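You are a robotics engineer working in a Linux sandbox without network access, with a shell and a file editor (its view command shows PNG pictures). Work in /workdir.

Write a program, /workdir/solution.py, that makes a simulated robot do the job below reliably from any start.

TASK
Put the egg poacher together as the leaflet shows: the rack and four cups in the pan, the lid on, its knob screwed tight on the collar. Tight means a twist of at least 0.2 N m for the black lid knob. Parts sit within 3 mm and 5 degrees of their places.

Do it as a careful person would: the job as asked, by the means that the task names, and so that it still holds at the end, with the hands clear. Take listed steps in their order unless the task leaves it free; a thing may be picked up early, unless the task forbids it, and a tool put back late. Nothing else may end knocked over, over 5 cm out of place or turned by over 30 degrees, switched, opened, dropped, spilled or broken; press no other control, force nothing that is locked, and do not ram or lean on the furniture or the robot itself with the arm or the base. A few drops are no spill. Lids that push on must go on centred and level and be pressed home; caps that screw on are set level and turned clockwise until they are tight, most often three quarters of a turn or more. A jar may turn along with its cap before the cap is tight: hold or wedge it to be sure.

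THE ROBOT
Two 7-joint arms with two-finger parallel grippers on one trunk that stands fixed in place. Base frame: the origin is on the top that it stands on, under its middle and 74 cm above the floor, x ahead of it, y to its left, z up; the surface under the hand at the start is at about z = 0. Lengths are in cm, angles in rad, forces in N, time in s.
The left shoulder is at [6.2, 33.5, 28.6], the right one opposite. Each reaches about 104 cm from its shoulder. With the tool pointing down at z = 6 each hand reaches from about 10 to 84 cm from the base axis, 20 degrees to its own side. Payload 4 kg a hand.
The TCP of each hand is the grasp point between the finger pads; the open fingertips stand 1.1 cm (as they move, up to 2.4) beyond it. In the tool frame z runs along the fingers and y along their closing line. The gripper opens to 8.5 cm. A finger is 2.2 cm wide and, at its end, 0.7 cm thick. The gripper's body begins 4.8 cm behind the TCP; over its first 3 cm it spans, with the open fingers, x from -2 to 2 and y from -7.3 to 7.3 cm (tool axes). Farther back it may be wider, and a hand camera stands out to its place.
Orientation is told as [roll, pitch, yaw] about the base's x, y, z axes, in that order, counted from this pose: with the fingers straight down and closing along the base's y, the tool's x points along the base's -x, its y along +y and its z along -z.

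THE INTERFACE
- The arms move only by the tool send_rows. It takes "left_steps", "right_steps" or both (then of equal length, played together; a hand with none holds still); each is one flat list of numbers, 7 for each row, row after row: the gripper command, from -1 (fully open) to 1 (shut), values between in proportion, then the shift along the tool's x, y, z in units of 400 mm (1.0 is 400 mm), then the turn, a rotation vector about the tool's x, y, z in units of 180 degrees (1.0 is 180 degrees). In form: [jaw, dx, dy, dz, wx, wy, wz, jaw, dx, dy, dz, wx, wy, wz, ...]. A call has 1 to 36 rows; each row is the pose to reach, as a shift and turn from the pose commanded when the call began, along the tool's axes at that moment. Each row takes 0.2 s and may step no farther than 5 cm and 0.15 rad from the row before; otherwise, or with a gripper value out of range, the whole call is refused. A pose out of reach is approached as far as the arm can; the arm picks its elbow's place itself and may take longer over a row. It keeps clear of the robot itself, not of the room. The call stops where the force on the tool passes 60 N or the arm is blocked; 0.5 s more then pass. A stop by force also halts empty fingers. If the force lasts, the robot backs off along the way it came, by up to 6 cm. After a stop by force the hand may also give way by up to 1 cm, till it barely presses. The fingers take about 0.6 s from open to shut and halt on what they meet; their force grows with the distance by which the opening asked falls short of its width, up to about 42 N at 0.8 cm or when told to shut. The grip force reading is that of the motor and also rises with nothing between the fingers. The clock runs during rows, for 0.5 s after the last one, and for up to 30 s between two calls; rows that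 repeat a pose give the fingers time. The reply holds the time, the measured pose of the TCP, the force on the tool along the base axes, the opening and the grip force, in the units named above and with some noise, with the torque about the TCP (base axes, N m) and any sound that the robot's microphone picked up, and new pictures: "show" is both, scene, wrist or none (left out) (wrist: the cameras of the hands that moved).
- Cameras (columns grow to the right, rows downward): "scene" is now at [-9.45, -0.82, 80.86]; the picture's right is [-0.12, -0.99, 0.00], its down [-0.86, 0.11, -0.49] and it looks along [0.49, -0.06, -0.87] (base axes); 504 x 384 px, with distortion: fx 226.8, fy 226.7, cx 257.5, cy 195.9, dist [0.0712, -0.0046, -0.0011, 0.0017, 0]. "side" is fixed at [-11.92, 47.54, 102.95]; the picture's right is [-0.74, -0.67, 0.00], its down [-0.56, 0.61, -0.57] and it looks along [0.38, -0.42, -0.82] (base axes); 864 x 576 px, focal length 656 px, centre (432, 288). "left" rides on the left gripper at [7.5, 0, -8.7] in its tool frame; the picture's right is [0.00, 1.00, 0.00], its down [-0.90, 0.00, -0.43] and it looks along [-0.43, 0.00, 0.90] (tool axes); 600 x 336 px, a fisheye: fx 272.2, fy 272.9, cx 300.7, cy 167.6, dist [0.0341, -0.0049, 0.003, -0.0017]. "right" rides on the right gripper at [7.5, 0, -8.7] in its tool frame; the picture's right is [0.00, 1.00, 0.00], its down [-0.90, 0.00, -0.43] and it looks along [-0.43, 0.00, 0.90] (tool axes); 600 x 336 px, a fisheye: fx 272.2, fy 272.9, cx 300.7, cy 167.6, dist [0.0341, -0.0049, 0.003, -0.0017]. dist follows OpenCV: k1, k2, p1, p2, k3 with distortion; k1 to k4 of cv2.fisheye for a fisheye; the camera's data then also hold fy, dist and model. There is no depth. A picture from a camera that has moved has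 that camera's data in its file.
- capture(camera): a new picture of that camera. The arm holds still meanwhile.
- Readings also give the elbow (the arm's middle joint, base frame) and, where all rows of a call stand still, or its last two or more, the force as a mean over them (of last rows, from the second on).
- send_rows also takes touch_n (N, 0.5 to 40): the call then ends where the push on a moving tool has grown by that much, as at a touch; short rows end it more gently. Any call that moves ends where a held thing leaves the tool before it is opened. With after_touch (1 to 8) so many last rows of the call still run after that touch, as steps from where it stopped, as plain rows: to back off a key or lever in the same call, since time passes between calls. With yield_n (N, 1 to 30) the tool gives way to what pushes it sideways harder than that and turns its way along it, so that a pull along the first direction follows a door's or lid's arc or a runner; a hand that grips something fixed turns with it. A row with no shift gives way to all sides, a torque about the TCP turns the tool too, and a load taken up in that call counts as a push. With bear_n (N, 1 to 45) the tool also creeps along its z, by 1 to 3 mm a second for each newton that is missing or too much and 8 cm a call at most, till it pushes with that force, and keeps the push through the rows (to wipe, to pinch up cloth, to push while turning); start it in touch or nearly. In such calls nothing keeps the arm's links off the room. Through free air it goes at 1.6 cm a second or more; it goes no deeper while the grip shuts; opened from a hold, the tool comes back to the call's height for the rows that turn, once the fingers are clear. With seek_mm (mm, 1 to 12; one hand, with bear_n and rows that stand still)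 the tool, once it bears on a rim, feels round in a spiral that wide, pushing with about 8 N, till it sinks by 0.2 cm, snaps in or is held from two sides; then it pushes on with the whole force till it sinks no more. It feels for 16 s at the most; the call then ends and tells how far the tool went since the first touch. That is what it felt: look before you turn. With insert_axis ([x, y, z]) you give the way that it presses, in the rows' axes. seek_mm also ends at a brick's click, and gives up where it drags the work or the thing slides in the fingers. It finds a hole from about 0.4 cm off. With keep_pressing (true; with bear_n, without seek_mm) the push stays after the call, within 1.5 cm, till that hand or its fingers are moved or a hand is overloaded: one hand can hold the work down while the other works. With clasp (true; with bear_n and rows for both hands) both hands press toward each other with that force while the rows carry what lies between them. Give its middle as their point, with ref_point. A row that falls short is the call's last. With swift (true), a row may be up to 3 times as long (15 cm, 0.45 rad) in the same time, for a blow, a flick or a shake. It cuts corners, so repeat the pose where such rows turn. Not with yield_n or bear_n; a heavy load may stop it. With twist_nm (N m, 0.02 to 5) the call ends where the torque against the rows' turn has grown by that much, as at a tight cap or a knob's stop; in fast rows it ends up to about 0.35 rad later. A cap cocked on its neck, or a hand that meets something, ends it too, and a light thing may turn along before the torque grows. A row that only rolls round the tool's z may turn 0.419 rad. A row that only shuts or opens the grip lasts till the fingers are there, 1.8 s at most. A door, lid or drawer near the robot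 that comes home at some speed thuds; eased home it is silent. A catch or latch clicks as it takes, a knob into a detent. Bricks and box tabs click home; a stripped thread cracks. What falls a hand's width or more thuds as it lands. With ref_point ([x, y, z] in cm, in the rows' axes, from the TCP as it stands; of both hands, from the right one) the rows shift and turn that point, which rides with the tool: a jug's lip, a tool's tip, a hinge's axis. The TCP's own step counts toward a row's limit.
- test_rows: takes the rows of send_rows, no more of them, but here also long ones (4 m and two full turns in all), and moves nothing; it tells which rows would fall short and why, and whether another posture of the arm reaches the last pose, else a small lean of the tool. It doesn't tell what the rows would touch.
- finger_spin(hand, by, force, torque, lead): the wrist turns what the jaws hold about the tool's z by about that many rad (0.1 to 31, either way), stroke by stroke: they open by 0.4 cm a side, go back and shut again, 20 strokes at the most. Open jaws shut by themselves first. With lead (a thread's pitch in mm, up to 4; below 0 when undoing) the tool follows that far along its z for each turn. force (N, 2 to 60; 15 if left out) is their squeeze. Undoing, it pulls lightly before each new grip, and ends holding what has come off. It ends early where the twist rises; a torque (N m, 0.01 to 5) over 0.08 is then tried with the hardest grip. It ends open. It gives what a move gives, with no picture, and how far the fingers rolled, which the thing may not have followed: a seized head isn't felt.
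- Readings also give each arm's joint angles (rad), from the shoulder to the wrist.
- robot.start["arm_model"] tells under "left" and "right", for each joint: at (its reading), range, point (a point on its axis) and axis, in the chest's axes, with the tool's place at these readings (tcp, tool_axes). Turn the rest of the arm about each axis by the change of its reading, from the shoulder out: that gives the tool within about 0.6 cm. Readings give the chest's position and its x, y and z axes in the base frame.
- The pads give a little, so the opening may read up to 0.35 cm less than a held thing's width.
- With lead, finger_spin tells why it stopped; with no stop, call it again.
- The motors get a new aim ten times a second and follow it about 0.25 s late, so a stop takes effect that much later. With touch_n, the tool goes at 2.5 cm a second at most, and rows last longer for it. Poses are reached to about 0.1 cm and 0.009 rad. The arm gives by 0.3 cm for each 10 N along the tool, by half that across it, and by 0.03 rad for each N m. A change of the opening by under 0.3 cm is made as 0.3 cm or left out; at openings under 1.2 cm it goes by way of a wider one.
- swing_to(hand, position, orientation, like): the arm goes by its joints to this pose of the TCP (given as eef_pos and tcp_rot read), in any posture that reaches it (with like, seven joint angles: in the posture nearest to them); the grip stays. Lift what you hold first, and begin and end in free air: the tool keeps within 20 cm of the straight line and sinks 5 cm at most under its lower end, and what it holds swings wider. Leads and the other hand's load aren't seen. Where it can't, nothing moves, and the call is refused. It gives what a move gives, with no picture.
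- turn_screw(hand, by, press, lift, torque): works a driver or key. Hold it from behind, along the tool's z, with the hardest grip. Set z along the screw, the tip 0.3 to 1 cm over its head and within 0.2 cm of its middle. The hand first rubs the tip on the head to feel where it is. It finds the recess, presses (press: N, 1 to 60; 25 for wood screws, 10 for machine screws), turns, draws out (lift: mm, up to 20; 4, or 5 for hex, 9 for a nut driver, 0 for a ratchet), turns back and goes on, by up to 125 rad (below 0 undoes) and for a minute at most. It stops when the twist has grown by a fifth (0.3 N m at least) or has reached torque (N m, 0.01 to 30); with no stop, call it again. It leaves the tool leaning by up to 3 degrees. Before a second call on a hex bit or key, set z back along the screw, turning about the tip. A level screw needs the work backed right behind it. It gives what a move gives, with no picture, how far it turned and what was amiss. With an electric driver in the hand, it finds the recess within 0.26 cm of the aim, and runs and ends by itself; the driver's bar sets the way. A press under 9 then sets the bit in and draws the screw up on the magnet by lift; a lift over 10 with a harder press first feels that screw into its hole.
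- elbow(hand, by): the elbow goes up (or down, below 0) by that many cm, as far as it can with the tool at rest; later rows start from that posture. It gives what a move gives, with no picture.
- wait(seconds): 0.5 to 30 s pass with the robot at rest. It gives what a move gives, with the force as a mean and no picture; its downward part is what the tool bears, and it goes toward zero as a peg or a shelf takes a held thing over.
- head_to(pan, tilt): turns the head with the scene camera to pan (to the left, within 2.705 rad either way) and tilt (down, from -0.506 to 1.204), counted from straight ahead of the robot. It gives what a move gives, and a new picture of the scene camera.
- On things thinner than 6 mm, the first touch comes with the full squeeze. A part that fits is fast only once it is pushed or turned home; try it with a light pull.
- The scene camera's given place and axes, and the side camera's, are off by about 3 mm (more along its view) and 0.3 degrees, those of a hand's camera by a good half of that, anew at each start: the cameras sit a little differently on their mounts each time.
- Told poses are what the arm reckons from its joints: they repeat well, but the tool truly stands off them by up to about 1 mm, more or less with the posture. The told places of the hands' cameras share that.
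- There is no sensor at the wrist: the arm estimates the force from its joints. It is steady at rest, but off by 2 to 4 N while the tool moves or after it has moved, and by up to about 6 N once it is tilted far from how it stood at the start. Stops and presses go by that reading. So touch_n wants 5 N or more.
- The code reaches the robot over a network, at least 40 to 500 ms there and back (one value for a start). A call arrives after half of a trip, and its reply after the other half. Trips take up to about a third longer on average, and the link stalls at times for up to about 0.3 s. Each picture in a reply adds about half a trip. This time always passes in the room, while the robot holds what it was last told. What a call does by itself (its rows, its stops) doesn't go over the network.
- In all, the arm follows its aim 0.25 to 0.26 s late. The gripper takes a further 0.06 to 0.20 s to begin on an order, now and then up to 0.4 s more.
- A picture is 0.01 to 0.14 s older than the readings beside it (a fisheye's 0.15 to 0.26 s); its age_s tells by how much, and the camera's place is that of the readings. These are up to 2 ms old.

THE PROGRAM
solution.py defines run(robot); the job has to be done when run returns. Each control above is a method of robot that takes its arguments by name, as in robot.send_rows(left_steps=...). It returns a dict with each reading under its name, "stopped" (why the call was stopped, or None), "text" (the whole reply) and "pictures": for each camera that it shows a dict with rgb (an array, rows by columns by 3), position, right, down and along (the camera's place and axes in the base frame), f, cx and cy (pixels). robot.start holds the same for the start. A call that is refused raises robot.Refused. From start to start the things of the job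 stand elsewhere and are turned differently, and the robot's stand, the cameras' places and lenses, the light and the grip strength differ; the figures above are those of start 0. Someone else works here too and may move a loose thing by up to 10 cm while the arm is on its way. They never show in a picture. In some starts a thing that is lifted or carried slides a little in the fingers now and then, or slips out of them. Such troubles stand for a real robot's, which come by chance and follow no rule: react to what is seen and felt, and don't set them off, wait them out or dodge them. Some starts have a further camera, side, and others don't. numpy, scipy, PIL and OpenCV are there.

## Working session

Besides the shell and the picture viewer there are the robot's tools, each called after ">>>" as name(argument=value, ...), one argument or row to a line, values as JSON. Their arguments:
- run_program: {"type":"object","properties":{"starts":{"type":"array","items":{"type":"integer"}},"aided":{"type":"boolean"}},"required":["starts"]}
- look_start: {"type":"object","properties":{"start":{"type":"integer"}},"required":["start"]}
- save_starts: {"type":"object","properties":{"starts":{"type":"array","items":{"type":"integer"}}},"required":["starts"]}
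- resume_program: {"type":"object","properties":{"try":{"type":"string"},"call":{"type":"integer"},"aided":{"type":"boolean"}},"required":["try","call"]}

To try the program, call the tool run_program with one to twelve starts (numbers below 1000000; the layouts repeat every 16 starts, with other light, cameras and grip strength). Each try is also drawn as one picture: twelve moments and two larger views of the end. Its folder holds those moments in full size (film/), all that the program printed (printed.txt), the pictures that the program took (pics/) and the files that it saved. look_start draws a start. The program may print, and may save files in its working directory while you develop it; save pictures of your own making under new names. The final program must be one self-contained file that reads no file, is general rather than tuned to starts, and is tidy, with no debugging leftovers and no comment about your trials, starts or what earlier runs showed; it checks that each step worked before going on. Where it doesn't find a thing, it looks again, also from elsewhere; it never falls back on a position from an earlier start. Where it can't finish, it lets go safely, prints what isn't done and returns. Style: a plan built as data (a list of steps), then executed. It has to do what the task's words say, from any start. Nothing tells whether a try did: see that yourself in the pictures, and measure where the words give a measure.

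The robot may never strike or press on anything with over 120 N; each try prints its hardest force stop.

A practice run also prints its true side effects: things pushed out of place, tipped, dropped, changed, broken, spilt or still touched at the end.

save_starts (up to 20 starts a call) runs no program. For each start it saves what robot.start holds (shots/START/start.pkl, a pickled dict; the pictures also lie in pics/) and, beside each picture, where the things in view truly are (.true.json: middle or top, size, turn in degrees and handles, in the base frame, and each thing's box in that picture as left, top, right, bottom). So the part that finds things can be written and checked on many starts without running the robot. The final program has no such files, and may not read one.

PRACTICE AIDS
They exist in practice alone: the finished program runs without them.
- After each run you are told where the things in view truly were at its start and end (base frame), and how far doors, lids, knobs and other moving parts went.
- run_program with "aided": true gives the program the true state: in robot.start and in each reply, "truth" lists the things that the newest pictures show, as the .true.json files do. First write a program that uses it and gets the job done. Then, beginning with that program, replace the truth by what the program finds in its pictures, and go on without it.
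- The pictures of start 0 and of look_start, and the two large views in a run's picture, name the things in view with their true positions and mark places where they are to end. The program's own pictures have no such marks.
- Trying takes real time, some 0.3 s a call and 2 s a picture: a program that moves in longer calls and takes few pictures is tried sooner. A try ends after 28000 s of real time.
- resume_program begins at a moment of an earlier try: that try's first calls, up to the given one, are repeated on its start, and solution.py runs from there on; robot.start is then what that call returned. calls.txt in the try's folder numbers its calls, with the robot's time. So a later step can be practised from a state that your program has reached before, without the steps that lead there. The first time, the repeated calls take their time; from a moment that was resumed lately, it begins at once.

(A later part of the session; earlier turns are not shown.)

>>> run_program(
  starts=[84,85,86,87,88,89,90,91,92,93,94,95],
  aided=true,
)

```text
start 84: the program ran to its end; ended at 1104 s after 505 calls; force stops 0; side effects: none; picture: runs/018_start84/film.png
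truly, at the start (base frame, cm): poacher pan middle [35.4, 9.4, 2.8], turned -90.0 degrees; poacher rack middle [43.4, 36.9, 1.4], turned -70.0 degrees; poaching cup middle [15.6, 22.4, 2.3], turned -7.0 degrees; poaching cup middle [21.5, 38.2, 2.3], turned 54.0 degrees; poaching cup middle [15.9, 57.4, 2.3], turned -65.0 degrees; poaching cup middle [17.4, -1.5, 2.3], turned -31.0 degrees; glass poacher lid middle [47.9, -30.6, 3.3], turned -151.0 degrees; steel lid collar middle [16.6, -14.0, 0.5], turned 17.0 degrees; black lid knob middle [29.4, -25.0, 1.4], turned 51.0 degrees; egg poacher leaflet middle [66.8, 9.4, 13.3], turned -90.0 degrees
truly, at the end (base frame, cm): poacher pan middle [35.4, 9.4, 2.8], turned -90.0 degrees; poacher rack middle [35.4, 9.3, 5.8], turned -90.0 degrees; poaching cup middle [31.7, 5.5, 4.4], turned -135.0 degrees; poaching cup middle [31.6, 13.2, 4.4], turned 135.0 degrees; poaching cup middle [39.2, 5.6, 4.4], turned -45.0 degrees; poaching cup middle [39.2, 13.2, 4.4], turned 45.0 degrees; glass poacher lid middle [35.4, 9.4, 8.2], turned -156.0 degrees; steel lid collar middle [35.4, 9.4, 9.8], turned 120.0 degrees; black lid knob middle [35.4, 9.4, 12.0], turned -64.0 degrees
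set cup 2 into the rack: the left hand fell short (stopped in row 3 (left hand): the arm was blocked (hand on something outside); the commanded pose is now the measured one)
set cup 4 into the rack: the cup slipped out of the fingers
put the lid on: the lid slipped out of the fingers
put the collar on the lid's stud: the left hand fell short (stopped in row 4 (left hand): the arm was blocked; the commanded pose is now the measured one)
put the knob on the stud: the knob slipped out of the fingers
The egg poacher is put together.
real s 1510 sim 1096.2

start 85: the program ran to its end; ended at 1219 s after 514 calls; force stops 0; side effects: none; picture: runs/018_start85/film.png
truly, at the start (base frame, cm): poacher pan middle [38.9, 9.6, 2.8], turned -89.0 degrees; poacher rack middle [44.9, 46.1, 1.4], turned 177.0 degrees; poaching cup middle [8.5, 15.0, 2.3], turned 108.0 degrees; poaching cup middle [17.8, 35.8, 2.3], turned 118.0 degrees; poaching cup middle [26.4, 60.7, 2.3], turned 42.0 degrees; poaching cup middle [16.5, -2.2, 2.3], turned 145.0 degrees; glass poacher lid middle [38.0, -18.7, 3.3], turned -88.0 degrees; steel lid collar middle [21.7, -19.1, 0.5], turned -119.0 degrees; black lid knob middle [35.4, -34.4, 1.4], turned -108.0 degrees; egg poacher leaflet middle [66.6, 6.1, 13.3], turned -91.0 degrees
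truly, at the end (base frame, cm): poacher pan middle [38.9, 9.6, 2.8], turned -89.0 degrees; poacher rack middle [38.9, 9.5, 5.8], turned -179.0 degrees; poaching cup middle [35.2, 13.4, 4.4], turned 136.0 degrees; poaching cup middle [42.9, 5.9, 4.4], turned -44.0 degrees; poaching cup middle [42.8, 13.3, 4.4], turned 45.0 degrees; poaching cup middle [35.2, 5.9, 4.4], turned -135.0 degrees; glass poacher lid middle [39.0, 9.6, 8.2], turned -14.0 degrees; steel lid collar middle [39.0, 9.6, 9.8], turned 31.0 degrees; black lid knob middle [54.8, -10.3, 1.4], turned -71.0 degrees
set cup 1 into the rack: the left hand fell short (stopped in row 4 (left hand): the arm was blocked (forearm on something outside); the commanded pose is now the measured one)
set cup 3 into the rack: the cup has been moved
set cup 3 into the rack: the cup slipped out of the fingers
put the collar on the lid's stud: the left hand fell short (stopped in row 4 (left hand): the arm was blocked (hand on something outside); the commanded pose is now the measured one)
put the knob on the stud: the knob slipped out of the fingers
put the knob on the stud: no arm can get there
put the knob on the stud: no arm can get there
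put the knob on the stud: no arm can get there
put the knob on the stud: no arm can get there
put the knob on the stud: no arm can get there
put the knob on the stud: no arm can get there
put the knob on the stud: no arm can get there
put the knob on the stud: no arm can get there
put the knob on the stud: no arm can get there
put the knob on the stud: no arm can get there
put the knob on the stud: no arm can get there
Not done: put the knob on the stud
real s 1742 sim 1197.9

start 86: the program ran to its end; ended at 2570 s after 1061 calls; force stops 0; side effects: none; picture: runs/018_start86/film.png
truly, at the start (base frame, cm): poacher pan middle [35.4, 4.4, 2.8], turned -90.0 degrees; poacher rack middle [43.4, 31.9, 1.4], turned -70.0 degrees; poaching cup middle [22.6, 24.5, 2.3], turned -9.0 degrees; poaching cup middle [16.1, 8.9, 2.3], turned 20.0 degrees; poaching cup middle [20.0, 38.0, 2.3], turned -162.0 degrees; poaching cup middle [9.7, -19.0, 2.3], turned -117.0 degrees; glass poacher lid middle [36.3, -37.3, 3.3], turned 167.0 degrees; steel lid collar middle [25.0, -15.7, 0.5], turned -9.0 degrees; black lid knob middle [10.9, 0.6, 1.4], turned 2.0 degrees; egg poacher leaflet middle [66.8, 4.4, 13.3], turned -90.0 degrees
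truly, at the end (base frame, cm): poacher pan middle [35.0, 4.6, 2.8], turned -91.0 degrees; poacher rack middle [35.2, 4.6, 5.8], turned -90.0 degrees; poaching cup middle [38.9, 0.8, 4.4], turned -44.0 degrees; poaching cup middle [38.9, 8.3, 4.4], turned 45.0 degrees; poaching cup middle [31.5, 8.2, 4.4], turned 135.0 degrees; poaching cup middle [31.3, 0.9, 4.4], turned -136.0 degrees; glass poacher lid middle [34.9, 4.8, 8.2], turned -19.0 degrees; steel lid collar middle [34.8, 4.8, 9.8], turned -30.0 degrees; black lid knob middle [34.9, 4.8, 12.0], turned -23.0 degrees
set cup 1 into the rack: the right hand fell short (stopped in row 4 (right hand): the arm was blocked (hand on something outside); the commanded pose is now the measured one)
set cup 3 into the rack: the cup has been moved
set cup 3 into the rack: the cup slipped out of the fingers
put the lid on: the lid slipped out of the fingers
put the collar on the lid's stud: the left hand fell short (stopped in row 4 (left hand): the arm was blocked (forearm on something outside); the commanded pose is now the measured one)
put the knob on the stud: the knob slipped out of the fingers
put the knob on the stud: no arm can get there
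put the knob on the stud: the knob is not where it was
put the knob on the stud: the right hand fell short (out of reach)
put the knob on the stud: the fingers met something above the knob
put the knob on the stud: the fingers met something above the knob
put the knob on the stud: no arm can get there
put the knob on the stud: no arm can get there
The egg poacher is put together.
real s 3538 sim 2564.2

start 87: the program ran to its end; ended at 972 s after 494 calls; force stops 0; side effects: none; picture: runs/018_start87/film.png
truly, at the start (base frame, cm): poacher pan middle [30.4, -0.6, 2.8], turned -90.0 degrees; poacher rack middle [39.2, 30.5, 1.4], turned -78.0 degrees; poaching cup middle [11.7, -6.5, 2.3], turned -156.0 degrees; poaching cup middle [21.0, 19.8, 2.3], turned 29.0 degrees; poaching cup middle [19.6, 36.4, 2.3], turned -3.0 degrees; poaching cup middle [12.9, -20.1, 2.3], turned 133.0 degrees; glass poacher lid middle [37.8, -30.7, 3.3], turned -91.0 degrees; steel lid collar middle [19.0, -37.6, 0.5], turned -96.0 degrees; black lid knob middle [23.2, -19.0, 1.4], turned -20.0 degrees; egg poacher leaflet middle [61.8, -0.6, 13.3], turned -90.0 degrees
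truly, at the end (base frame, cm): poacher pan middle [30.4, -0.5, 2.8], turned -90.0 degrees; poacher rack middle [30.4, -0.5, 5.8], turned -90.0 degrees; poaching cup middle [26.7, -4.1, 4.4], turned -136.0 degrees; poaching cup middle [34.2, -4.3, 4.4], turned -45.0 degrees; poaching cup middle [34.3, 3.2, 4.4], turned 44.0 degrees; poaching cup middle [26.6, 3.4, 4.4], turned 136.0 degrees; glass poacher lid middle [30.5, -0.5, 8.2], turned -92.0 degrees; steel lid collar middle [30.5, -0.5, 9.8], turned -156.0 degrees; black lid knob middle [30.5, -0.5, 12.0], turned 54.0 degrees
set cup 2 into the rack: the left hand fell short (stopped in row 3 (left hand): the arm was blocked (hand on something outside); the commanded pose is now the measured one)
set cup 3 into the rack: the cup slipped out of the fingers
put the lid on: the lid slipped out of the fingers
put the collar on the lid's stud: the left hand fell short (stopped in row 4 (left hand): the arm was blocked (hand on something outside); the commanded pose is now the measured one)
put the knob on the stud: the knob slipped out of the fingers
put the knob on the stud: the fingers met something above the knob
The egg poacher is put together.
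real s 1438 sim 963.8

start 88: the program ran to its end; ended at 1193 s after 568 calls; force stops 0; side effects: none; picture: runs/018_start88/film.png
truly, at the start (base frame, cm): poacher pan middle [35.6, -0.1, 2.8], turned -91.0 degrees; poacher rack middle [48.9, 31.8, 1.4], turned 3.0 degrees; poaching cup middle [13.3, 7.0, 2.3], turned 51.0 degrees; poaching cup middle [22.7, 22.4, 2.3], turned -137.0 degrees; poaching cup middle [27.3, 38.0, 2.3], turned -31.0 degrees; poaching cup middle [14.1, -10.5, 2.3], turned 17.0 degrees; glass poacher lid middle [43.8, -27.5, 3.3], turned -87.0 degrees; steel lid collar middle [21.6, -29.2, 0.5], turned 80.0 degrees; black lid knob middle [45.4, -46.1, 1.4], turned -38.0 degrees; egg poacher leaflet middle [66.4, -1.2, 13.3], turned -90.0 degrees
truly, at the end (base frame, cm): poacher pan middle [35.6, -0.1, 2.8], turned -91.0 degrees; poacher rack middle [35.6, 0.0, 5.8], turned 0.0 degrees; poaching cup middle [31.9, 3.9, 4.4], turned 135.0 degrees; poaching cup middle [31.9, -3.7, 4.4], turned -135.0 degrees; poaching cup middle [39.2, -3.7, 4.4], turned -45.0 degrees; poaching cup middle [39.5, 3.7, 4.4], turned 44.0 degrees; glass poacher lid middle [35.6, 0.0, 8.2], turned -150.0 degrees; steel lid collar middle [35.5, 0.0, 9.8], turned 93.0 degrees; black lid knob middle [35.6, 0.0, 12.0], turned 119.0 degrees
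set cup 1 into the rack: the cup slipped out of the fingers
set cup 2 into the rack: the right hand fell short (stopped in row 4 (right hand): the arm was blocked (hand on something outside); the commanded pose is now the measured one)
set cup 3 into the rack: the cup slipped out of the fingers
set cup 3 into the rack: the cup slipped out of the fingers
put the lid on: the lid slipped out of the fingers
put the collar on the lid's stud: the left hand fell short (stopped in row 4 (left hand): the arm was blocked (hand on something outside); the commanded pose is now the measured one)
put the knob on the stud: the knob slipped out of the fingers
The egg poacher is put together.
real s 1631 sim 1187.8

start 89: the program ran to its end; ended at 1005 s after 517 calls; force stops 0; side effects: none; picture: runs/018_start89/film.png
truly, at the start (base frame, cm): poacher pan middle [38.4, -7.8, 2.8], turned -84.0 degrees; poacher rack middle [46.4, 31.8, 1.4], turned 136.0 degrees; poaching cup middle [17.7, -3.3, 2.3], turned 26.0 degrees; poaching cup middle [10.3, 7.2, 2.3], turned -98.0 degrees; poaching cup middle [14.1, 21.4, 2.3], turned 172.0 degrees; poaching cup middle [16.8, -21.7, 2.3], turned -25.0 degrees; glass poacher lid middle [39.2, -42.1, 3.3], turned -83.0 degrees; steel lid collar middle [23.2, -36.5, 0.5], turned -23.0 degrees; black lid knob middle [19.7, -45.1, 1.4], turned 52.0 degrees; egg poacher leaflet middle [65.2, -13.4, 13.3], turned -86.0 degrees
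truly, at the end (base frame, cm): poacher pan middle [38.4, -7.8, 2.8], turned -84.0 degrees; poacher rack middle [38.5, -7.8, 5.8], turned 96.0 degrees; poaching cup middle [42.5, -11.3, 4.4], turned -40.0 degrees; poaching cup middle [34.4, -4.4, 4.4], turned 141.0 degrees; poaching cup middle [35.0, -11.8, 4.4], turned -129.0 degrees; poaching cup middle [41.7, -3.5, 4.4], turned 51.0 degrees; glass poacher lid middle [38.4, -7.7, 8.2], turned -62.0 degrees; steel lid collar middle [38.5, -7.7, 9.8], turned -63.0 degrees; black lid knob middle [38.4, -7.7, 12.0], turned -133.0 degrees
set cup 2 into the rack: the cup slipped out of the fingers
set cup 3 into the rack: the cup slipped out of the fingers
put the collar on the lid's stud: the left hand fell short (stopped in row 4 (left hand): the arm was blocked; the commanded pose is now the measured one)
put the knob on the stud: the knob slipped out of the fingers
put the knob on the stud: the knob slipped out of the fingers
The egg poacher is put together.
real s 1414 sim 999.3

start 90: the program ran to its end; ended at 731 s after 392 calls; force stops 0; side effects: none; picture: runs/018_start90/film.png
truly, at the start (base frame, cm): poacher pan middle [35.4, -10.6, 2.8], turned -90.0 degrees; poacher rack middle [43.4, 16.9, 1.4], turned -70.0 degrees; poaching cup middle [18.6, 4.4, 2.3], turned -38.0 degrees; poaching cup middle [22.2, 17.7, 2.3], turned 42.0 degrees; poaching cup middle [21.7, 30.4, 2.3], turned -58.0 degrees; poaching cup middle [27.0, -33.4, 2.3], turned 8.0 degrees; glass poacher lid middle [44.4, -37.1, 3.3], turned -179.0 degrees; steel lid collar middle [14.2, -19.7, 0.5], turned -46.0 degrees; black lid knob middle [16.0, -27.3, 1.4], turned 76.0 degrees; egg poacher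 leaflet middle [67.2, -11.5, 13.3], turned -90.0 degrees
truly, at the end (base frame, cm): poacher pan middle [35.9, -10.7, 2.8], turned -88.0 degrees; poacher rack middle [35.9, -10.8, 5.8], turned -90.0 degrees; poaching cup middle [32.2, -14.6, 4.4], turned -133.0 degrees; poaching cup middle [39.5, -14.6, 4.4], turned -46.0 degrees; poaching cup middle [32.1, -6.9, 4.4], turned 137.0 degrees; poaching cup middle [39.8, -7.1, 4.4], turned 43.0 degrees; glass poacher lid middle [35.9, -10.8, 8.2], turned -43.0 degrees; steel lid collar middle [35.9, -10.8, 9.8], turned 91.0 degrees; black lid knob middle [35.9, -10.8, 12.0], turned 62.0 degrees
set cup 1 into the rack: the right hand fell short (stopped in row 4 (right hand): the arm was blocked (forearm on something outside); the commanded pose is now the measured one)
set cup 3 into the rack: the cup slipped out of the fingers
put the collar on the lid's stud: the left hand fell short (stopped in row 4 (left hand): the arm was blocked (hand on something outside); the commanded pose is now the measured one)
put the knob on the stud: the knob slipped out of the fingers
The egg poacher is put together.
real s 1050 sim 726.1

start 91: the program ran to its end; ended at 1296 s after 545 calls; force stops 0; side effects: none; picture: runs/018_start91/film.png
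truly, at the start (base frame, cm): poacher pan middle [30.4, -15.6, 2.8], turned -90.0 degrees; poacher rack middle [38.7, 14.4, 1.4], turned -77.0 degrees; poaching cup middle [5.8, -14.1, 2.3], turned -101.0 degrees; poaching cup middle [18.4, 9.2, 2.3], turned -16.0 degrees; poaching cup middle [2.8, 12.6, 2.3], turned -171.0 degrees; poaching cup middle [17.7, -39.0, 2.3], turned 159.0 degrees; glass poacher lid middle [38.1, -46.4, 3.3], turned -103.0 degrees; steel lid collar middle [16.0, -48.9, 0.5], turned 17.0 degrees; black lid knob middle [24.3, -62.4, 1.4], turned -179.0 degrees; egg poacher leaflet middle [61.8, -15.6, 13.3], turned -90.0 degrees
truly, at the end (base frame, cm): poacher pan middle [30.4, -15.6, 2.8], turned -90.0 degrees; poacher rack middle [30.4, -15.6, 5.8], turned -90.0 degrees; poaching cup middle [26.8, -19.4, 4.4], turned -135.0 degrees; poaching cup middle [34.3, -19.3, 4.4], turned -45.0 degrees; poaching cup middle [26.8, -11.9, 4.4], turned 135.0 degrees; poaching cup middle [34.3, -11.9, 4.4], turned 44.0 degrees; glass poacher lid middle [30.3, -15.6, 8.2], turned -73.0 degrees; steel lid collar middle [30.3, -15.6, 9.8], turned 31.0 degrees; black lid knob middle [48.2, -34.1, 1.8], turned -91.0 degrees
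set the rack into the pan: the rack has been moved
set cup 2 into the rack: the left hand fell short (stopped in row 4 (left hand): the arm was blocked (forearm on something outside); the commanded pose is now the measured one)
set cup 3 into the rack: the cup slipped out of the fingers
set cup 4 into the rack: the cup slipped out of the fingers
set cup 4 into the rack: the cup came to rest +3.8 cm off its seat's height
set cup 4 into the rack: the cup came to rest +3.4 cm off its seat's height
put the collar on the lid's stud: the right hand fell short (stopped in row 4 (right hand): the arm was blocked (hand on something outside); the commanded pose is now the measured one)
put the knob on the stud: the knob slipped out of the fingers
put the knob on the stud: no arm can get there
put the knob on the stud: no arm can get there
put the knob on the stud: no arm can get there
put the knob on the stud: no arm can get there
put the knob on the stud: no arm can get there
put the knob on the stud: no arm can get there
put the knob on the stud: no arm can get there
put the knob on the stud: no arm can get there
put the knob on the stud: no arm can get there
put the knob on the stud: no arm can get there
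put the knob on the stud: no arm can get there
Not done: put the knob on the stud
real s 1838 sim 1277.5

start 92: the program ran to its end; ended at 1365 s after 649 calls; force stops 0; side effects: none; picture: runs/018_start92/film.png
truly, at the start (base frame, cm): poacher pan middle [35.4, 9.4, 2.8], turned -90.0 degrees; poacher rack middle [43.4, 36.9, 1.4], turned -70.0 degrees; poaching cup middle [9.2, 22.0, 2.3], turned 23.0 degrees; poaching cup middle [17.2, 37.5, 2.3], turned 179.0 degrees; poaching cup middle [28.0, 42.8, 2.3], turned -60.0 degrees; poaching cup middle [14.5, 0.9, 2.3], turned 173.0 degrees; glass poacher lid middle [43.2, -20.7, 3.3], turned -83.0 degrees; steel lid collar middle [15.5, -13.2, 0.5], turned 62.0 degrees; black lid knob middle [12.1, -22.1, 1.4], turned -100.0 degrees; egg poacher leaflet middle [66.8, 9.4, 13.3], turned -90.0 degrees
truly, at the end (base frame, cm): poacher pan middle [35.4, 9.4, 2.8], turned -90.0 degrees; poacher rack middle [35.4, 9.3, 5.8], turned -90.0 degrees; poaching cup middle [31.6, 5.7, 4.4], turned -144.0 degrees; poaching cup middle [39.2, 13.1, 4.4], turned 45.0 degrees; poaching cup middle [39.3, 5.5, 4.4], turned -45.0 degrees; poaching cup middle [31.7, 13.0, 4.4], turned 135.0 degrees; glass poacher lid middle [35.5, 9.4, 8.2], turned 171.0 degrees; steel lid collar middle [35.5, 9.4, 9.8], turned 107.0 degrees; black lid knob middle [35.5, 9.4, 12.0], turned -10.0 degrees
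set the rack into the pan: the rack slipped out of the fingers
set cup 2 into the rack: the left hand fell short (stopped in row 4 (left hand): the arm was blocked; the commanded pose is now the measured one)
set cup 3 into the rack: the cup slipped out of the fingers
put the lid on: the lid slipped out of the fingers
put the collar on the lid's stud: the left hand fell short (stopped in row 4 (left hand): the arm was blocked; the commanded pose is now the measured one)
put the knob on the stud: the knob slipped out of the fingers
The egg poacher is put together.
real s 1841 sim 1360.8

start 93: the program ran to its end; ended at 1270 s after 546 calls; force stops 0; side effects: none; picture: runs/018_start93/film.png
truly, at the start (base frame, cm): poacher pan middle [38.2, -1.0, 2.8], turned -175.0 degrees; poacher rack middle [43.4, 26.9, 1.4], turned -70.0 degrees; poaching cup middle [16.9, 8.5, 2.3], turned 13.0 degrees; poaching cup middle [23.7, 31.3, 2.3], turned 41.0 degrees; poaching cup middle [38.7, 49.6, 2.3], turned 16.0 degrees; poaching cup middle [23.0, -25.6, 2.3], turned -98.0 degrees; glass poacher lid middle [42.8, -26.5, 3.3], turned -80.0 degrees; steel lid collar middle [25.0, -34.8, 0.5], turned -105.0 degrees; black lid knob middle [17.7, -35.5, 1.4], turned 36.0 degrees; egg poacher leaflet middle [66.8, -0.6, 13.3], turned -90.0 degrees
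truly, at the end (base frame, cm): poacher pan middle [38.2, -1.0, 2.8], turned -175.0 degrees; poacher rack middle [38.2, -0.9, 5.8], turned -175.0 degrees; poaching cup middle [41.7, 3.1, 4.4], turned 50.0 degrees; poaching cup middle [34.2, 2.5, 4.4], turned 140.0 degrees; poaching cup middle [42.3, -4.2, 4.4], turned -35.0 degrees; poaching cup middle [34.9, -5.0, 4.4], turned -128.0 degrees; glass poacher lid middle [38.2, -1.1, 8.2], turned 85.0 degrees; steel lid collar middle [38.3, -1.0, 9.8], turned -12.0 degrees; black lid knob middle [38.2, -1.1, 12.0], turned 52.0 degrees
set the rack into the pan: the rack slipped out of the fingers
set cup 2 into the rack: the left hand fell short (stopped in row 4 (left hand): the arm was blocked; the commanded pose is now the measured one)
set cup 4 into the rack: the cup slipped out of the fingers
put the lid on: the lid slipped out of the fingers
put the collar on the lid's stud: the left hand fell short (stopped in row 4 (left hand): the arm was blocked (hand on something outside); the commanded pose is now the measured one)
put the knob on the stud: the knob slipped out of the fingers
The egg poacher is put together.
real s 1676 sim 1261.7

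start 94: the program ran to its end; ended at 2352 s after 1001 calls; force stops 2, the hardest at 62 N; side effects: none; picture: runs/018_start94/film.png
truly, at the start (base frame, cm): poacher pan middle [39.0, -21.5, 2.8], turned 178.0 degrees; poacher rack middle [39.4, 3.9, 1.4], turned -94.0 degrees; poaching cup middle [12.2, -15.9, 2.3], turned -34.0 degrees; poaching cup middle [13.7, 4.7, 2.3], turned 57.0 degrees; poaching cup middle [15.1, 20.4, 2.3], turned -138.0 degrees; poaching cup middle [18.4, -40.0, 2.3], turned -18.0 degrees; glass poacher lid middle [39.3, -47.8, 3.3], turned -91.0 degrees; steel lid collar middle [16.7, -64.5, 0.5], turned -24.0 degrees; black lid knob middle [32.7, -64.5, 1.4], turned -137.0 degrees; egg poacher leaflet middle [65.7, -18.9, 13.3], turned -87.0 degrees
truly, at the end (base frame, cm): poacher pan middle [39.1, -22.3, 2.8], turned 174.0 degrees; poacher rack middle [39.2, -22.3, 5.8], turned -96.0 degrees; poaching cup middle [43.5, -19.0, 4.4], turned 39.0 degrees; poaching cup middle [36.1, -18.2, 4.4], turned 129.0 degrees; poaching cup middle [42.7, -26.3, 4.4], turned -52.0 degrees; poaching cup middle [35.3, -25.6, 4.4], turned -141.0 degrees; glass poacher lid middle [39.0, -22.3, 8.2], turned 5.0 degrees; steel lid collar middle [38.9, -22.3, 9.8], turned 74.0 degrees; black lid knob middle [50.1, -27.3, 1.6], turned -158.0 degrees
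set the rack into the pan: the rack slipped out of the fingers
set the rack into the pan: the rack slipped out of the fingers
set the rack into the pan: the rack slipped out of the fingers
set cup 2 into the rack: the right hand fell short (stopped in row 4 (right hand): the arm was blocked (hand on something outside); the commanded pose is now the measured one)
set cup 2 into the rack: the cup slipped out of the fingers
set cup 3 into the rack: the cup slipped out of the fingers
put the collar on the lid's stud: the right hand fell short (stopped in row 4 (right hand): the arm was blocked (forearm on something outside); the commanded pose is now the measured one)
put the collar on the lid's stud: the lid is not where it was
put the knob on the stud: the knob slipped out of the fingers
put the knob on the stud: the right hand fell short (stopped in row 1 (right hand): the force on the tool passed its limit at 60 N (the readings are from after the stop); the commanded pose is now the measured one)
put the knob on the stud: the right hand fell short (out of reach)
put the knob on the stud: the right hand fell short (out of reach)
put the knob on the stud: the right hand fell short (stopped in row 1 (right hand): the arm was blocked (hand on something outside); the commanded pose is now the measured one)
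put the knob on the stud: the fingers met something above the knob
put the knob on the stud: no arm can get there
put the knob on the stud: no arm can get there
put the knob on the stud: the right hand fell short (stopped in row 1 (right hand): the force on the tool passed its limit at 62 N (the readings are from after the stop); the commanded pose is now the measured one)
put the knob on the stud: the fingers met something above the knob
put the knob on the stud: the fingers met something above the knob
put the knob on the stud: the fingers did not close on the knob
Not done: put the knob on the stud
real s 3399 sim 2312.5

start 95: the program ran to its end; ended at 755 s after 405 calls; force stops 0; side effects: none; picture: runs/018_start95/film.png
truly, at the start (base frame, cm): poacher pan middle [36.3, -10.0, 2.8], turned -2.0 degrees; poacher rack middle [55.9, 23.2, 1.4], turned 93.0 degrees; poaching cup middle [34.9, 7.5, 2.3], turned -8.0 degrees; poaching cup middle [17.2, 8.0, 2.3], turned 6.0 degrees; poaching cup middle [11.3, 21.8, 2.3], turned -48.0 degrees; poaching cup middle [13.5, -21.8, 2.3], turned 67.0 degrees; glass poacher lid middle [44.7, -40.9, 3.3], turned -90.0 degrees; steel lid collar middle [29.0, -48.0, 0.5], turned -41.0 degrees; black lid knob middle [29.0, -41.3, 1.4], turned -164.0 degrees; egg poacher leaflet middle [66.8, -10.6, 13.3], turned -90.0 degrees
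truly, at the end (base frame, cm): poacher pan middle [36.7, -10.4, 2.8], turned 1.0 degrees; poacher rack middle [36.6, -10.4, 5.8], turned 91.0 degrees; poaching cup middle [40.5, -14.2, 4.4], turned -44.0 degrees; poaching cup middle [33.2, -14.3, 4.4], turned -134.0 degrees; poaching cup middle [40.4, -6.6, 4.4], turned 46.0 degrees; poaching cup middle [32.9, -6.7, 4.4], turned 136.0 degrees; glass poacher lid middle [36.5, -10.4, 8.2], turned -1.0 degrees; steel lid collar middle [36.5, -10.4, 9.8], turned 33.0 degrees; black lid knob middle [36.5, -10.4, 12.0], turned -151.0 degrees
set cup 2 into the rack: the left hand fell short (stopped in row 4 (left hand): the arm was blocked (forearm on something outside); the commanded pose is now the measured one)
set cup 3 into the rack: the cup slipped out of the fingers
set cup 4 into the rack: the cup slipped out of the fingers
put the collar on the lid's stud: the right hand fell short (stopped in row 4 (right hand): the arm was blocked (forearm on something outside); the commanded pose is now the measured one)
put the knob on the stud: the knob slipped out of the fingers
The egg poacher is put together.
real s 1114 sim 751.6
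```

```bash
cd /workdir; ls; wc -l src/*; cat build.sh; ls runs | tail -30
```

```text
build.sh
dev
m0.png
m1.png
pics
runs
shots
solution.py
src
src_015
src_018
start0
  118 src/a_head.py
  123 src/b_arm.py
  146 src/c_room.py
  234 src/d_view.py
  193 src/e_parts.py
  293 src/f_find.py
  124 src/g_hand.py
  170 src/h_crew.py
  336 src/i_job.py
   42 src/z_plan.py
 1779 total
#!/bin/sh
# usage: build.sh [extra files appended]
cd /workdir; cat src/[a-z]_*.py "$@" > solution.py; python3 -c "import ast;ast.parse(open('solution.py').read())"; wc -l solution.py
016_start22
016_start23
016_start25
016_start26
016_start27
016_start28
017_start72
017_start73
017_start74
017_start75
017_start76
017_start77
017_start78
017_start79
017_start80
017_start81
017_start82
017_start83
018_start84
018_start85
018_start86
018_start87
018_start88
018_start89
018_start90
018_start91
018_start92
018_start93
018_start94
018_start95
```

```bash
cd /workdir; cat src/a_head.py src/b_arm.py src/c_room.py
```

```text
"""Puts the egg poacher together: rack, four cups, lid, collar and knob, in the leaflet's order.

Lengths are in cm, angles in rad, forces in N; places are in the robot's base frame.
"""
from contextlib import suppress
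from dataclasses import dataclass, field, replace
from itertools import product

import cv2
import numpy as np
from scipy import ndimage
from scipy.spatial.distance import cdist
from scipy.spatial.transform import Rotation

UP = np.array([0.0, 0.0, 1.0])
TOOL_DOWN = np.diag([-1.0, 1.0, -1.0])
SIDES = ("left", "right")


class Setback(Exception):
    """Something did not go as meant; the step may look again and try anew."""


class Refusal(Setback):
    """The robot declined a call, and nothing has moved."""


# ---------------------------------------------------------------- geometry

def unit(v):
    return v / np.maximum(np.linalg.norm(v, axis=-1, keepdims=True), 1e-9)


def dot(a, b):
    return (a * b).sum(-1)


def wrap(angle, period=2 * np.pi):
    return (angle + period / 2) % period - period / 2


def around(count):
    return np.arange(count) * 2 * np.pi / count


def heading(angle):
    """The level unit vectors at these angles."""
    return np.stack([np.cos(angle), np.sin(angle), np.zeros_like(angle)], -1)


def turn(vector):
    return Rotation.from_rotvec(vector).as_matrix()


def spin(angle):
    return turn(np.multiply.outer(angle, UP))


def tool_axes(yaw, lean=0.0):
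    """The tool pointing down, leaning about its closing line, then turned about the upright."""
    return spin(yaw) @ turn(np.multiply.outer(lean, [0.0, 1.0, 0.0])) @ TOOL_DOWN


def apart(a, b):
    """The level distance between places."""
    return np.linalg.norm(np.asarray(a)[..., :2] - np.asarray(b)[..., :2], axis=-1)


def cast(eye, points, height):
    """Where the lines of sight to these points cross a level plane."""
    rays = points - eye
    return eye + rays * (height - eye[2]) / rays[..., 2:]


@dataclass(eq=False)
class Pose:
    """A place with axes, or a batch of them."""
    at: np.ndarray
    axes: np.ndarray = field(default_factory=lambda: np.eye(3))

    @staticmethod
    def stack(poses):
        return Pose(np.array([p.at for p in poses], float), np.array([p.axes for p in poses]))

    def __getitem__(self, index):
        return Pose(self.at[index], self.axes[index])

    def __matmul__(self, other):
        return Pose(self.at + dot(self.axes, other.at[..., None, :]), self.axes @ other.axes)

    def inverse(self):
        axes = self.axes.swapaxes(-1, -2)
        return Pose(-dot(axes, self.at[..., None, :]), axes)

    def place(self, points):
        return np.asarray(points) @ self.axes.swapaxes(-1, -2) + self.at[..., None, :]

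    def own(self, point):
        """A point, told in these axes."""
        return self.inverse().place([point])[..., 0, :]

    def shifted(self, by):
        return Pose(self.at + by, self.axes)

    def level(self, height):
        return Pose(np.array([*self.at[:2], height]), spin(self.yaw))

    def turn_to(self, other):
        """The rotation vector, in base axes, that takes these axes to the other's."""
        return Rotation.from_matrix(other.axes @ self.axes.swapaxes(-1, -2)).as_rotvec()

    @property
    def yaw(self):
        return np.arctan2(self.axes[..., 1, 0], self.axes[..., 0, 0])

    @property
    def tilt(self):
        return np.arccos(np.clip(self.axes[..., 2, 2], -1, 1))
# ---------------------------------------------------------------- the robot's shape and reach

WIDEST = 8.5
PAD_HALF = 1.1
PAD_THICKNESS = 0.7
CAMERA = Pose(np.array([7.5, 0.0, -8.7]), turn([0.0, -0.445, 0.0]) @ spin(np.pi / 2))
PARKED = np.array([0.0, -0.35, 0.0, 1.05, 0.0, 1.8, 0.0])
SWIVELS = (0.0, -0.3, 0.3, -0.65, 0.65, -1.0, 1.0)

# Bulk is told as balls: rows of x, y, z and radius.
MAST = np.array([[0, 0, 2.5, 5.7], [-9.5, 0, 84, 11]]
                + [[x, 0, 11, 3.7] for x in (-8, -4.5, -1, 2, 5)]
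                + [[-0.25 * (z - 13), 0, z, 3.0] for z in range(16, 76, 4)])
PALM = np.array([[0, 0, -6.8, 2.8], [0, 0, -10, 4.1], [0, 0, -13.5, 4.1], [0, 0, -17, 4.1], [0, 0, -21, 4.1],
                 [0, 0, -25.5, 4.6], [0, -4.8, -7.3, 2.3], [0, 4.8, -7.3, 2.3], [-4.6, 0, -10.5, 3.0],
                 [5.0, -2.6, -15, 2.7], [5.0, 2.6, -15, 2.7], [7.8, 0, -9.8, 2.3]])
NOTHING = np.zeros((0, 4))


def tip_reach(opening):
    """How far the fingertips stand beyond the TCP."""
    return np.interp(opening, [1.5, 4.0, 5.5, 7.0, WIDEST], [2.44, 2.23, 2.01, 1.63, 1.09])


def hand_balls(opening):
    """The hand's bulk in its tool frame."""
    finger = [(-0.55, 0.35, 0.65, 0.7), (0.55, 0.35, 0.65, 0.7), (0, 0.5, 2.1, 1.25), (0, 0.9, 3.7, 1.5),
              (0, 1.2, 5.6, 2.0)]
    return np.vstack([PALM, [[x, side * (opening / 2 + out), tip_reach(opening) - back, radius]
                             for side in (-1, 1) for x, out, back, radius in finger]])


def moved(balls, pose):
    centres = pose.place(balls[:, :3])
    return np.concatenate([centres, np.broadcast_to(balls[:, 3:], (*centres.shape[:-1], 1))], -1)


def bottom(balls):
    return (balls[..., 2] - balls[..., 3]).min(-1)


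def angle_about(axis, a, b):
    return np.arctan2(dot(np.cross(a, b), axis), dot(a, b) - dot(a, axis) * dot(b, axis))


class Arm:
    """One arm's kinematics. Postures come in batches, one to a row."""

    def __init__(self, model, chest):
        self.zero = np.array(model["at"])
        self.limits = np.array(model["range"]) + [0.1, -0.1]
        self.points = chest.place(model["point"])
        self.axes = unit(np.array(model["axis"]) @ chest.axes.T)
        self.tool = chest @ Pose(np.array(model["tcp"]), Rotation.from_matrix(model["tool_axes"]).as_matrix().T)
        self.shoulder = np.array([*self.points[0, :2], self.points[1, 2]])
        self.base = np.array([[*self.shoulder[:2], z, 5.3] for z in (2, 7, 12, 17, 22)])
        self.lengths = np.linalg.norm(np.diff([*self.points[1::2], self.tool.at], axis=0), axis=1)

    def forward(self, q):
        """The tool's pose, and a point on each joint's axis and its direction."""
        link, points, axes = Pose(np.zeros((len(q), 3)), np.tile(np.eye(3), (len(q), 1, 1))), [], []
        for point, axis, angle in zip(self.points, self.axes, (q - self.zero).T):
            points.append(link.axes @ point + link.at)
            axes.append(link.axes @ axis)
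            turned = link.axes @ turn(np.outer(angle, axis))
            link = Pose(points[-1] - turned @ point, turned)
        return link @ self.tool, np.stack(points, 1), np.stack(axes, 1)

    def follow(self, q, goal, rounds=4):
        """The postures that reach the goal with the least joint motion, as rows do, and which of them do."""
        for _ in range(rounds):
            tool, points, axes = self.forward(q)
            miss = np.hstack([(goal.at - tool.at) / 30, tool.turn_to(goal)])
            rates = np.concatenate([np.cross(axes, tool.at[:, None] - points) / 30, axes], 2)
            q = q + (rates @ np.linalg.solve(rates.swapaxes(1, 2) @ rates + 1e-4 * np.eye(6), miss[..., None]))[..., 0]
        return q, np.linalg.norm(miss, axis=1) < 0.005

    def within(self, q):
        return ((q > self.limits[:, 0]) & (q < self.limits[:, 1])).all(1)

    def solve(self, goal, swivel):
        """Postures for the goals with the elbow swivelled so far from the top, and which of them are real."""
        upper, fore, hand = self.lengths
        reach = goal.at - hand * goal.axes[..., 2] - self.shoulder
        line = unit(reach)
        side = unit(np.cross(UP, line))
        out = np.cross(line, side) * np.cos(swivel)[:, None] + side * np.sin(swivel)[:, None]
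        bend = np.arccos(np.clip((dot(reach, reach) - upper ** 2 - fore ** 2) / (2 * upper * fore), -1, 0.99))
        rise = np.arctan2(fore * np.sin(bend), upper + fore * np.cos(bend))[:, None]
        elbow = line * np.cos(rise) + out * np.sin(rise)
        q = np.zeros((len(line), 7))
        q[:, 0] = np.arctan2(elbow[:, 1], elbow[:, 0]) * np.sign(self.axes[0, 2])
        q[:, 1], q[:, 3], q[:, 5] = np.arccos(elbow[:, 2]), bend, 1.0
        _, points, axes = self.forward(q)
        q[:, 2] = angle_about(axes[:, 2], points[:, 5] - points[:, 4], line)
        tool, points, axes = self.forward(q)
        q[:, 4] = angle_about(axes[:, 4], tool.axes[..., 2], goal.axes[..., 2])
        q[:, 5] = np.arccos(np.clip(dot(unit(points[:, 5] - points[:, 4]), goal.axes[..., 2]), -1, 1))
        tool, _, axes = self.forward(q)
        q[:, 6] = angle_about(axes[:, 6], tool.axes[..., 0], goal.axes[..., 0])
        q, real = self.follow(q, goal)
        flipped = wrap(q * [1, -1, 1, 1, 1, 1, 1] + [np.pi, 0, np.pi, 0, 0, 0, 0])
        q = np.where(np.abs(wrap(q[:, 2:3])) < 2.0, wrap(q), flipped)
        return q, real & self.within(q)

    def balls(self, q, carried):
        """The bulk of upper arm, forearm and hand; `carried` is the hand's own, with its load."""
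        tool, points, axes = self.forward(q)
        shoulder, elbow, wrist = points[:, 1], points[:, 3], points[:, 5]

        def hinge(i, half, radius):
            return [(points[:, i] + way * half * axes[:, i], radius) for way in (-1, 1)]

        def limb(a, b, *spots):
            return [(a + share * (b - a), radius) for share, radius in spots]

        upper = hinge(1, 2.8, 5.4) + limb(shoulder, elbow, (0.2, 6.3), (0.36, 5.4), (0.5, 5), (0.64, 5.4), (0.8, 6.3))
        fore = (hinge(3, 2.8, 5.4) + limb(elbow, wrist, (0.24, 5.8), (0.43, 4.8), (0.62, 4.2), (0.8, 4.8))
                + hinge(5, 2.0, 4.4))
        limbs = [np.stack([np.c_[at, np.full(len(q), radius)] for at, radius in part], 1) for part in (upper, fore)]
        return *limbs, moved(carried, tool)


# ---------------------------------------------------------------- keeping clear of things

ROBOT_GAP = 1.2
ROOM_GAP = 3.0
PART_GAP = 0.4
CLOSE = 3.0
SILL_DEPTH = 8.0
LEAFLET_WIDTH, LEAFLET_HEIGHT, LEAFLET_LEAN = 42.0, 26.5, 0.35


@dataclass
class Room:
    """The mat, with a wall along its right and far edges, and the leaflet that stands on it."""
    right: float
    left: float
    near: float
    far: float
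    leaflet: np.ndarray

    def on_mat(self, points, margin):
        x, y = points[..., 0], points[..., 1]
        return np.minimum.reduce([y - self.right, self.left - y, x - self.near, self.far - x]) > margin

    def from_leaflet(self, points):
        x, y, z = np.moveaxis(points - self.leaflet, -1, 0)
        gaps = [z * np.sin(LEAFLET_LEAN) - x * np.cos(LEAFLET_LEAN), np.abs(y) - LEAFLET_WIDTH / 2, z - LEAFLET_HEIGHT]
        return np.linalg.norm(np.maximum(gaps, 0), axis=0)

    def leaflet_balls(self):
        return np.array([[*(self.leaflet + [z * np.tan(LEAFLET_LEAN) + 2, y, z]), 3.5]
                         for y in np.linspace(-20, 20, 11) for z in np.linspace(0, LEAFLET_HEIGHT - 1, 8)])

    def from_furniture(self, points):
        x, y, _ = np.moveaxis(points, -1, 0)
        return np.minimum.reduce([self.from_leaflet(points), y - self.right, self.far - SILL_DEPTH - x])


def clearance(balls, posts):
    """How far each set of balls stays out of the posts, which are upright cylinders: rows of x, y, top and radius."""
    least = np.full(balls.shape[:-1], np.inf)
    for x, y, top, radius in posts:
        gaps = np.array([apart(balls, [x, y]) - radius, balls[..., 2] - top])
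        least = np.minimum(least, np.hypot(*np.maximum(gaps, 0)) + np.minimum(gaps.max(0), 0))
    return (least - balls[..., 3]).min(-1)


@dataclass
class Space:
    """What one arm has to keep clear of."""
    arm: Arm
    carried: np.ndarray
    room: Room
    robot: np.ndarray
    posts: np.ndarray
    floor: float = -3.0

    def slack(self, q):
        """By how much each posture keeps more than the gaps asked; below zero it comes too near."""
        upper, fore, hand = self.arm.balls(q, self.carried)
        balls = np.concatenate([upper, fore, hand], 1)
        centres, radii = balls[..., :3], balls[..., 3]
        robot = cdist(centres.reshape(-1, 3), self.robot[:, :3]) - self.robot[:, 3]
        gaps = [robot.min(1).reshape(radii.shape) - radii - ROBOT_GAP,
                self.room.from_furniture(centres) - radii - ROOM_GAP,
                hand[..., 2] - hand[..., 3] - self.floor,
                clearance(hand, self.posts)[:, None] - PART_GAP]
        own = np.concatenate([upper, np.broadcast_to(self.arm.base, (len(q), *self.arm.base.shape))], 1)
        own_gap = np.linalg.norm(hand[:, :, None, :3] - own[:, None, :, :3], axis=-1) - own[:, None, :, 3]
        gaps.append(own_gap.min(2) - hand[..., 3] - ROBOT_GAP)
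        return np.minimum.reduce([gap.min(1) for gap in gaps])

    def postures(self, goals, rise):
        """Ways to be at one of the goals and go straight up from it: (goal's index, posture on top, cost)."""
        index = np.flatnonzero(bottom(moved(PALM, goals)) > PART_GAP)
        index, swivel = np.repeat(index, len(SWIVELS)), np.tile(SWIVELS, len(index))
        q, good = self.arm.solve(goals[index], swivel)
        slack = np.full(len(q), CLOSE)
        for height in np.linspace(0, rise, int(np.ceil(rise / 4)) + 1):
            index, swivel, q, slack = index[good], swivel[good], q[good], slack[good]
            if not len(q):
                return index, q, slack
            q, good = self.arm.follow(q, goals[index].shifted(height * UP))
            slack = np.minimum(slack, self.slack(q))
            good &= self.arm.within(q) & (slack > 0)
        cramped = np.maximum(0.3 - np.minimum(q - self.arm.limits[:, 0], self.arm.limits[:, 1] - q), 0).sum(1)
        cost = 0.8 * np.abs(swivel) + 0.6 * (CLOSE - slack) + 3 * cramped
        return index[good], q[good], cost[good]


class Router:
    """Finds a way for the joints between two postures. A load may sway by no more than the angle given."""

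    def __init__(self, space, start, goal, sway):
        self.space, self.arm, self.start, self.goal, self.sway = space, space.arm, start, goal, sway
        self.least = min(space.slack(np.array([start, goal])).min(), 0) - 0.05
        self.random = np.random.default_rng(0)

    def passable(self, starts, ends):
        """The indices of those joint-space lines that stay clear, sink little and keep to the sway."""
        lines = np.arange(len(starts))
        for step in (0.2, 0.04):
            if len(lines):
                share = np.linspace(0, 1, int(np.abs(ends - starts)[lines].max() / step) + 2)[:, None]
                q = (starts[lines, None] * (1 - share) + ends[lines, None] * share).reshape(-1, 7)
                tool = self.arm.forward(q)[0]
                at, upward = tool.at.reshape(len(lines), -1, 3), tool.axes[:, 2].reshape(len(lines), -1, 3)
                good = np.linalg.norm(at - at[:, :1] * (1 - share) - at[:, -1:] * share, axis=-1).max(1) < 17
                good &= at[..., 2].min(1) > np.minimum(at[:, 0, 2], at[:, -1, 2]) - 4
                good &= dot(upward, upward[:, :1]).min(1) >= np.cos(self.sway)
                lines = lines[good & (self.space.slack(q).reshape(len(lines), -1).min(1) > self.least)]
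        return lines

    def stops_between(self, tips, spread):
        """Free postures scattered between two sets. Under a load they keep the tool's tilt."""
        a, b = (self.random.choice(postures, 100) for postures in tips)
        q = a + self.random.random((100, 1)) * (b - a)
        noise = self.random.normal(0, spread, q.shape)
        if self.sway < np.pi:
            tool, first = self.arm.forward(q)[0], self.arm.forward(self.start[None])[0][0]
            axes = spin(tool.yaw - first.yaw + noise[:, 3]) @ first.axes
            q = self.arm.follow(q, Pose(tool.at + 25 * noise[:, :3], axes))[0]
        else:
            q = q + noise
        return q[self.arm.within(q) & (self.space.slack(q) > 0)]

    def shortened(self, path):
        """The stops of a path after its first, without those that can be skipped."""
        if len(path) < 2:
            return []
        farthest = 1 + self.passable(np.array([path[0]] * (len(path) - 1)), np.array(path[1:])).max(initial=0)
        return [path[farthest], *self.shortened(path[farthest:])]

    def route(self):
        """The postures to swing through, or None. Paths grow from both ends till some of them meet."""
        outward, homeward = [[self.start]], [[self.goal]]
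        for spread in np.linspace(0.2, 0.65, 13):
            tips = [np.array([path[-1] for path in paths]) for paths in (outward, homeward)]
            a, b = np.divmod(np.argsort(cdist(*tips), axis=None)[:60], len(homeward))
            joined = [outward[a[k]] + homeward[b[k]][::-1] for k in self.passable(tips[0][a], tips[1][b])]
            if joined:
                return self.shortened(min(joined, key=lambda path: np.abs(np.diff(path, axis=0)).sum() + len(path)))
            stops = self.stops_between(tips, spread)
            for paths, ends in zip((outward, homeward), tips):
                nearest = cdist(stops, ends).argmin(1)
                paths += [paths[nearest[k]] + [stops[k]] for k in self.passable(ends[nearest], stops)]
        return None
```

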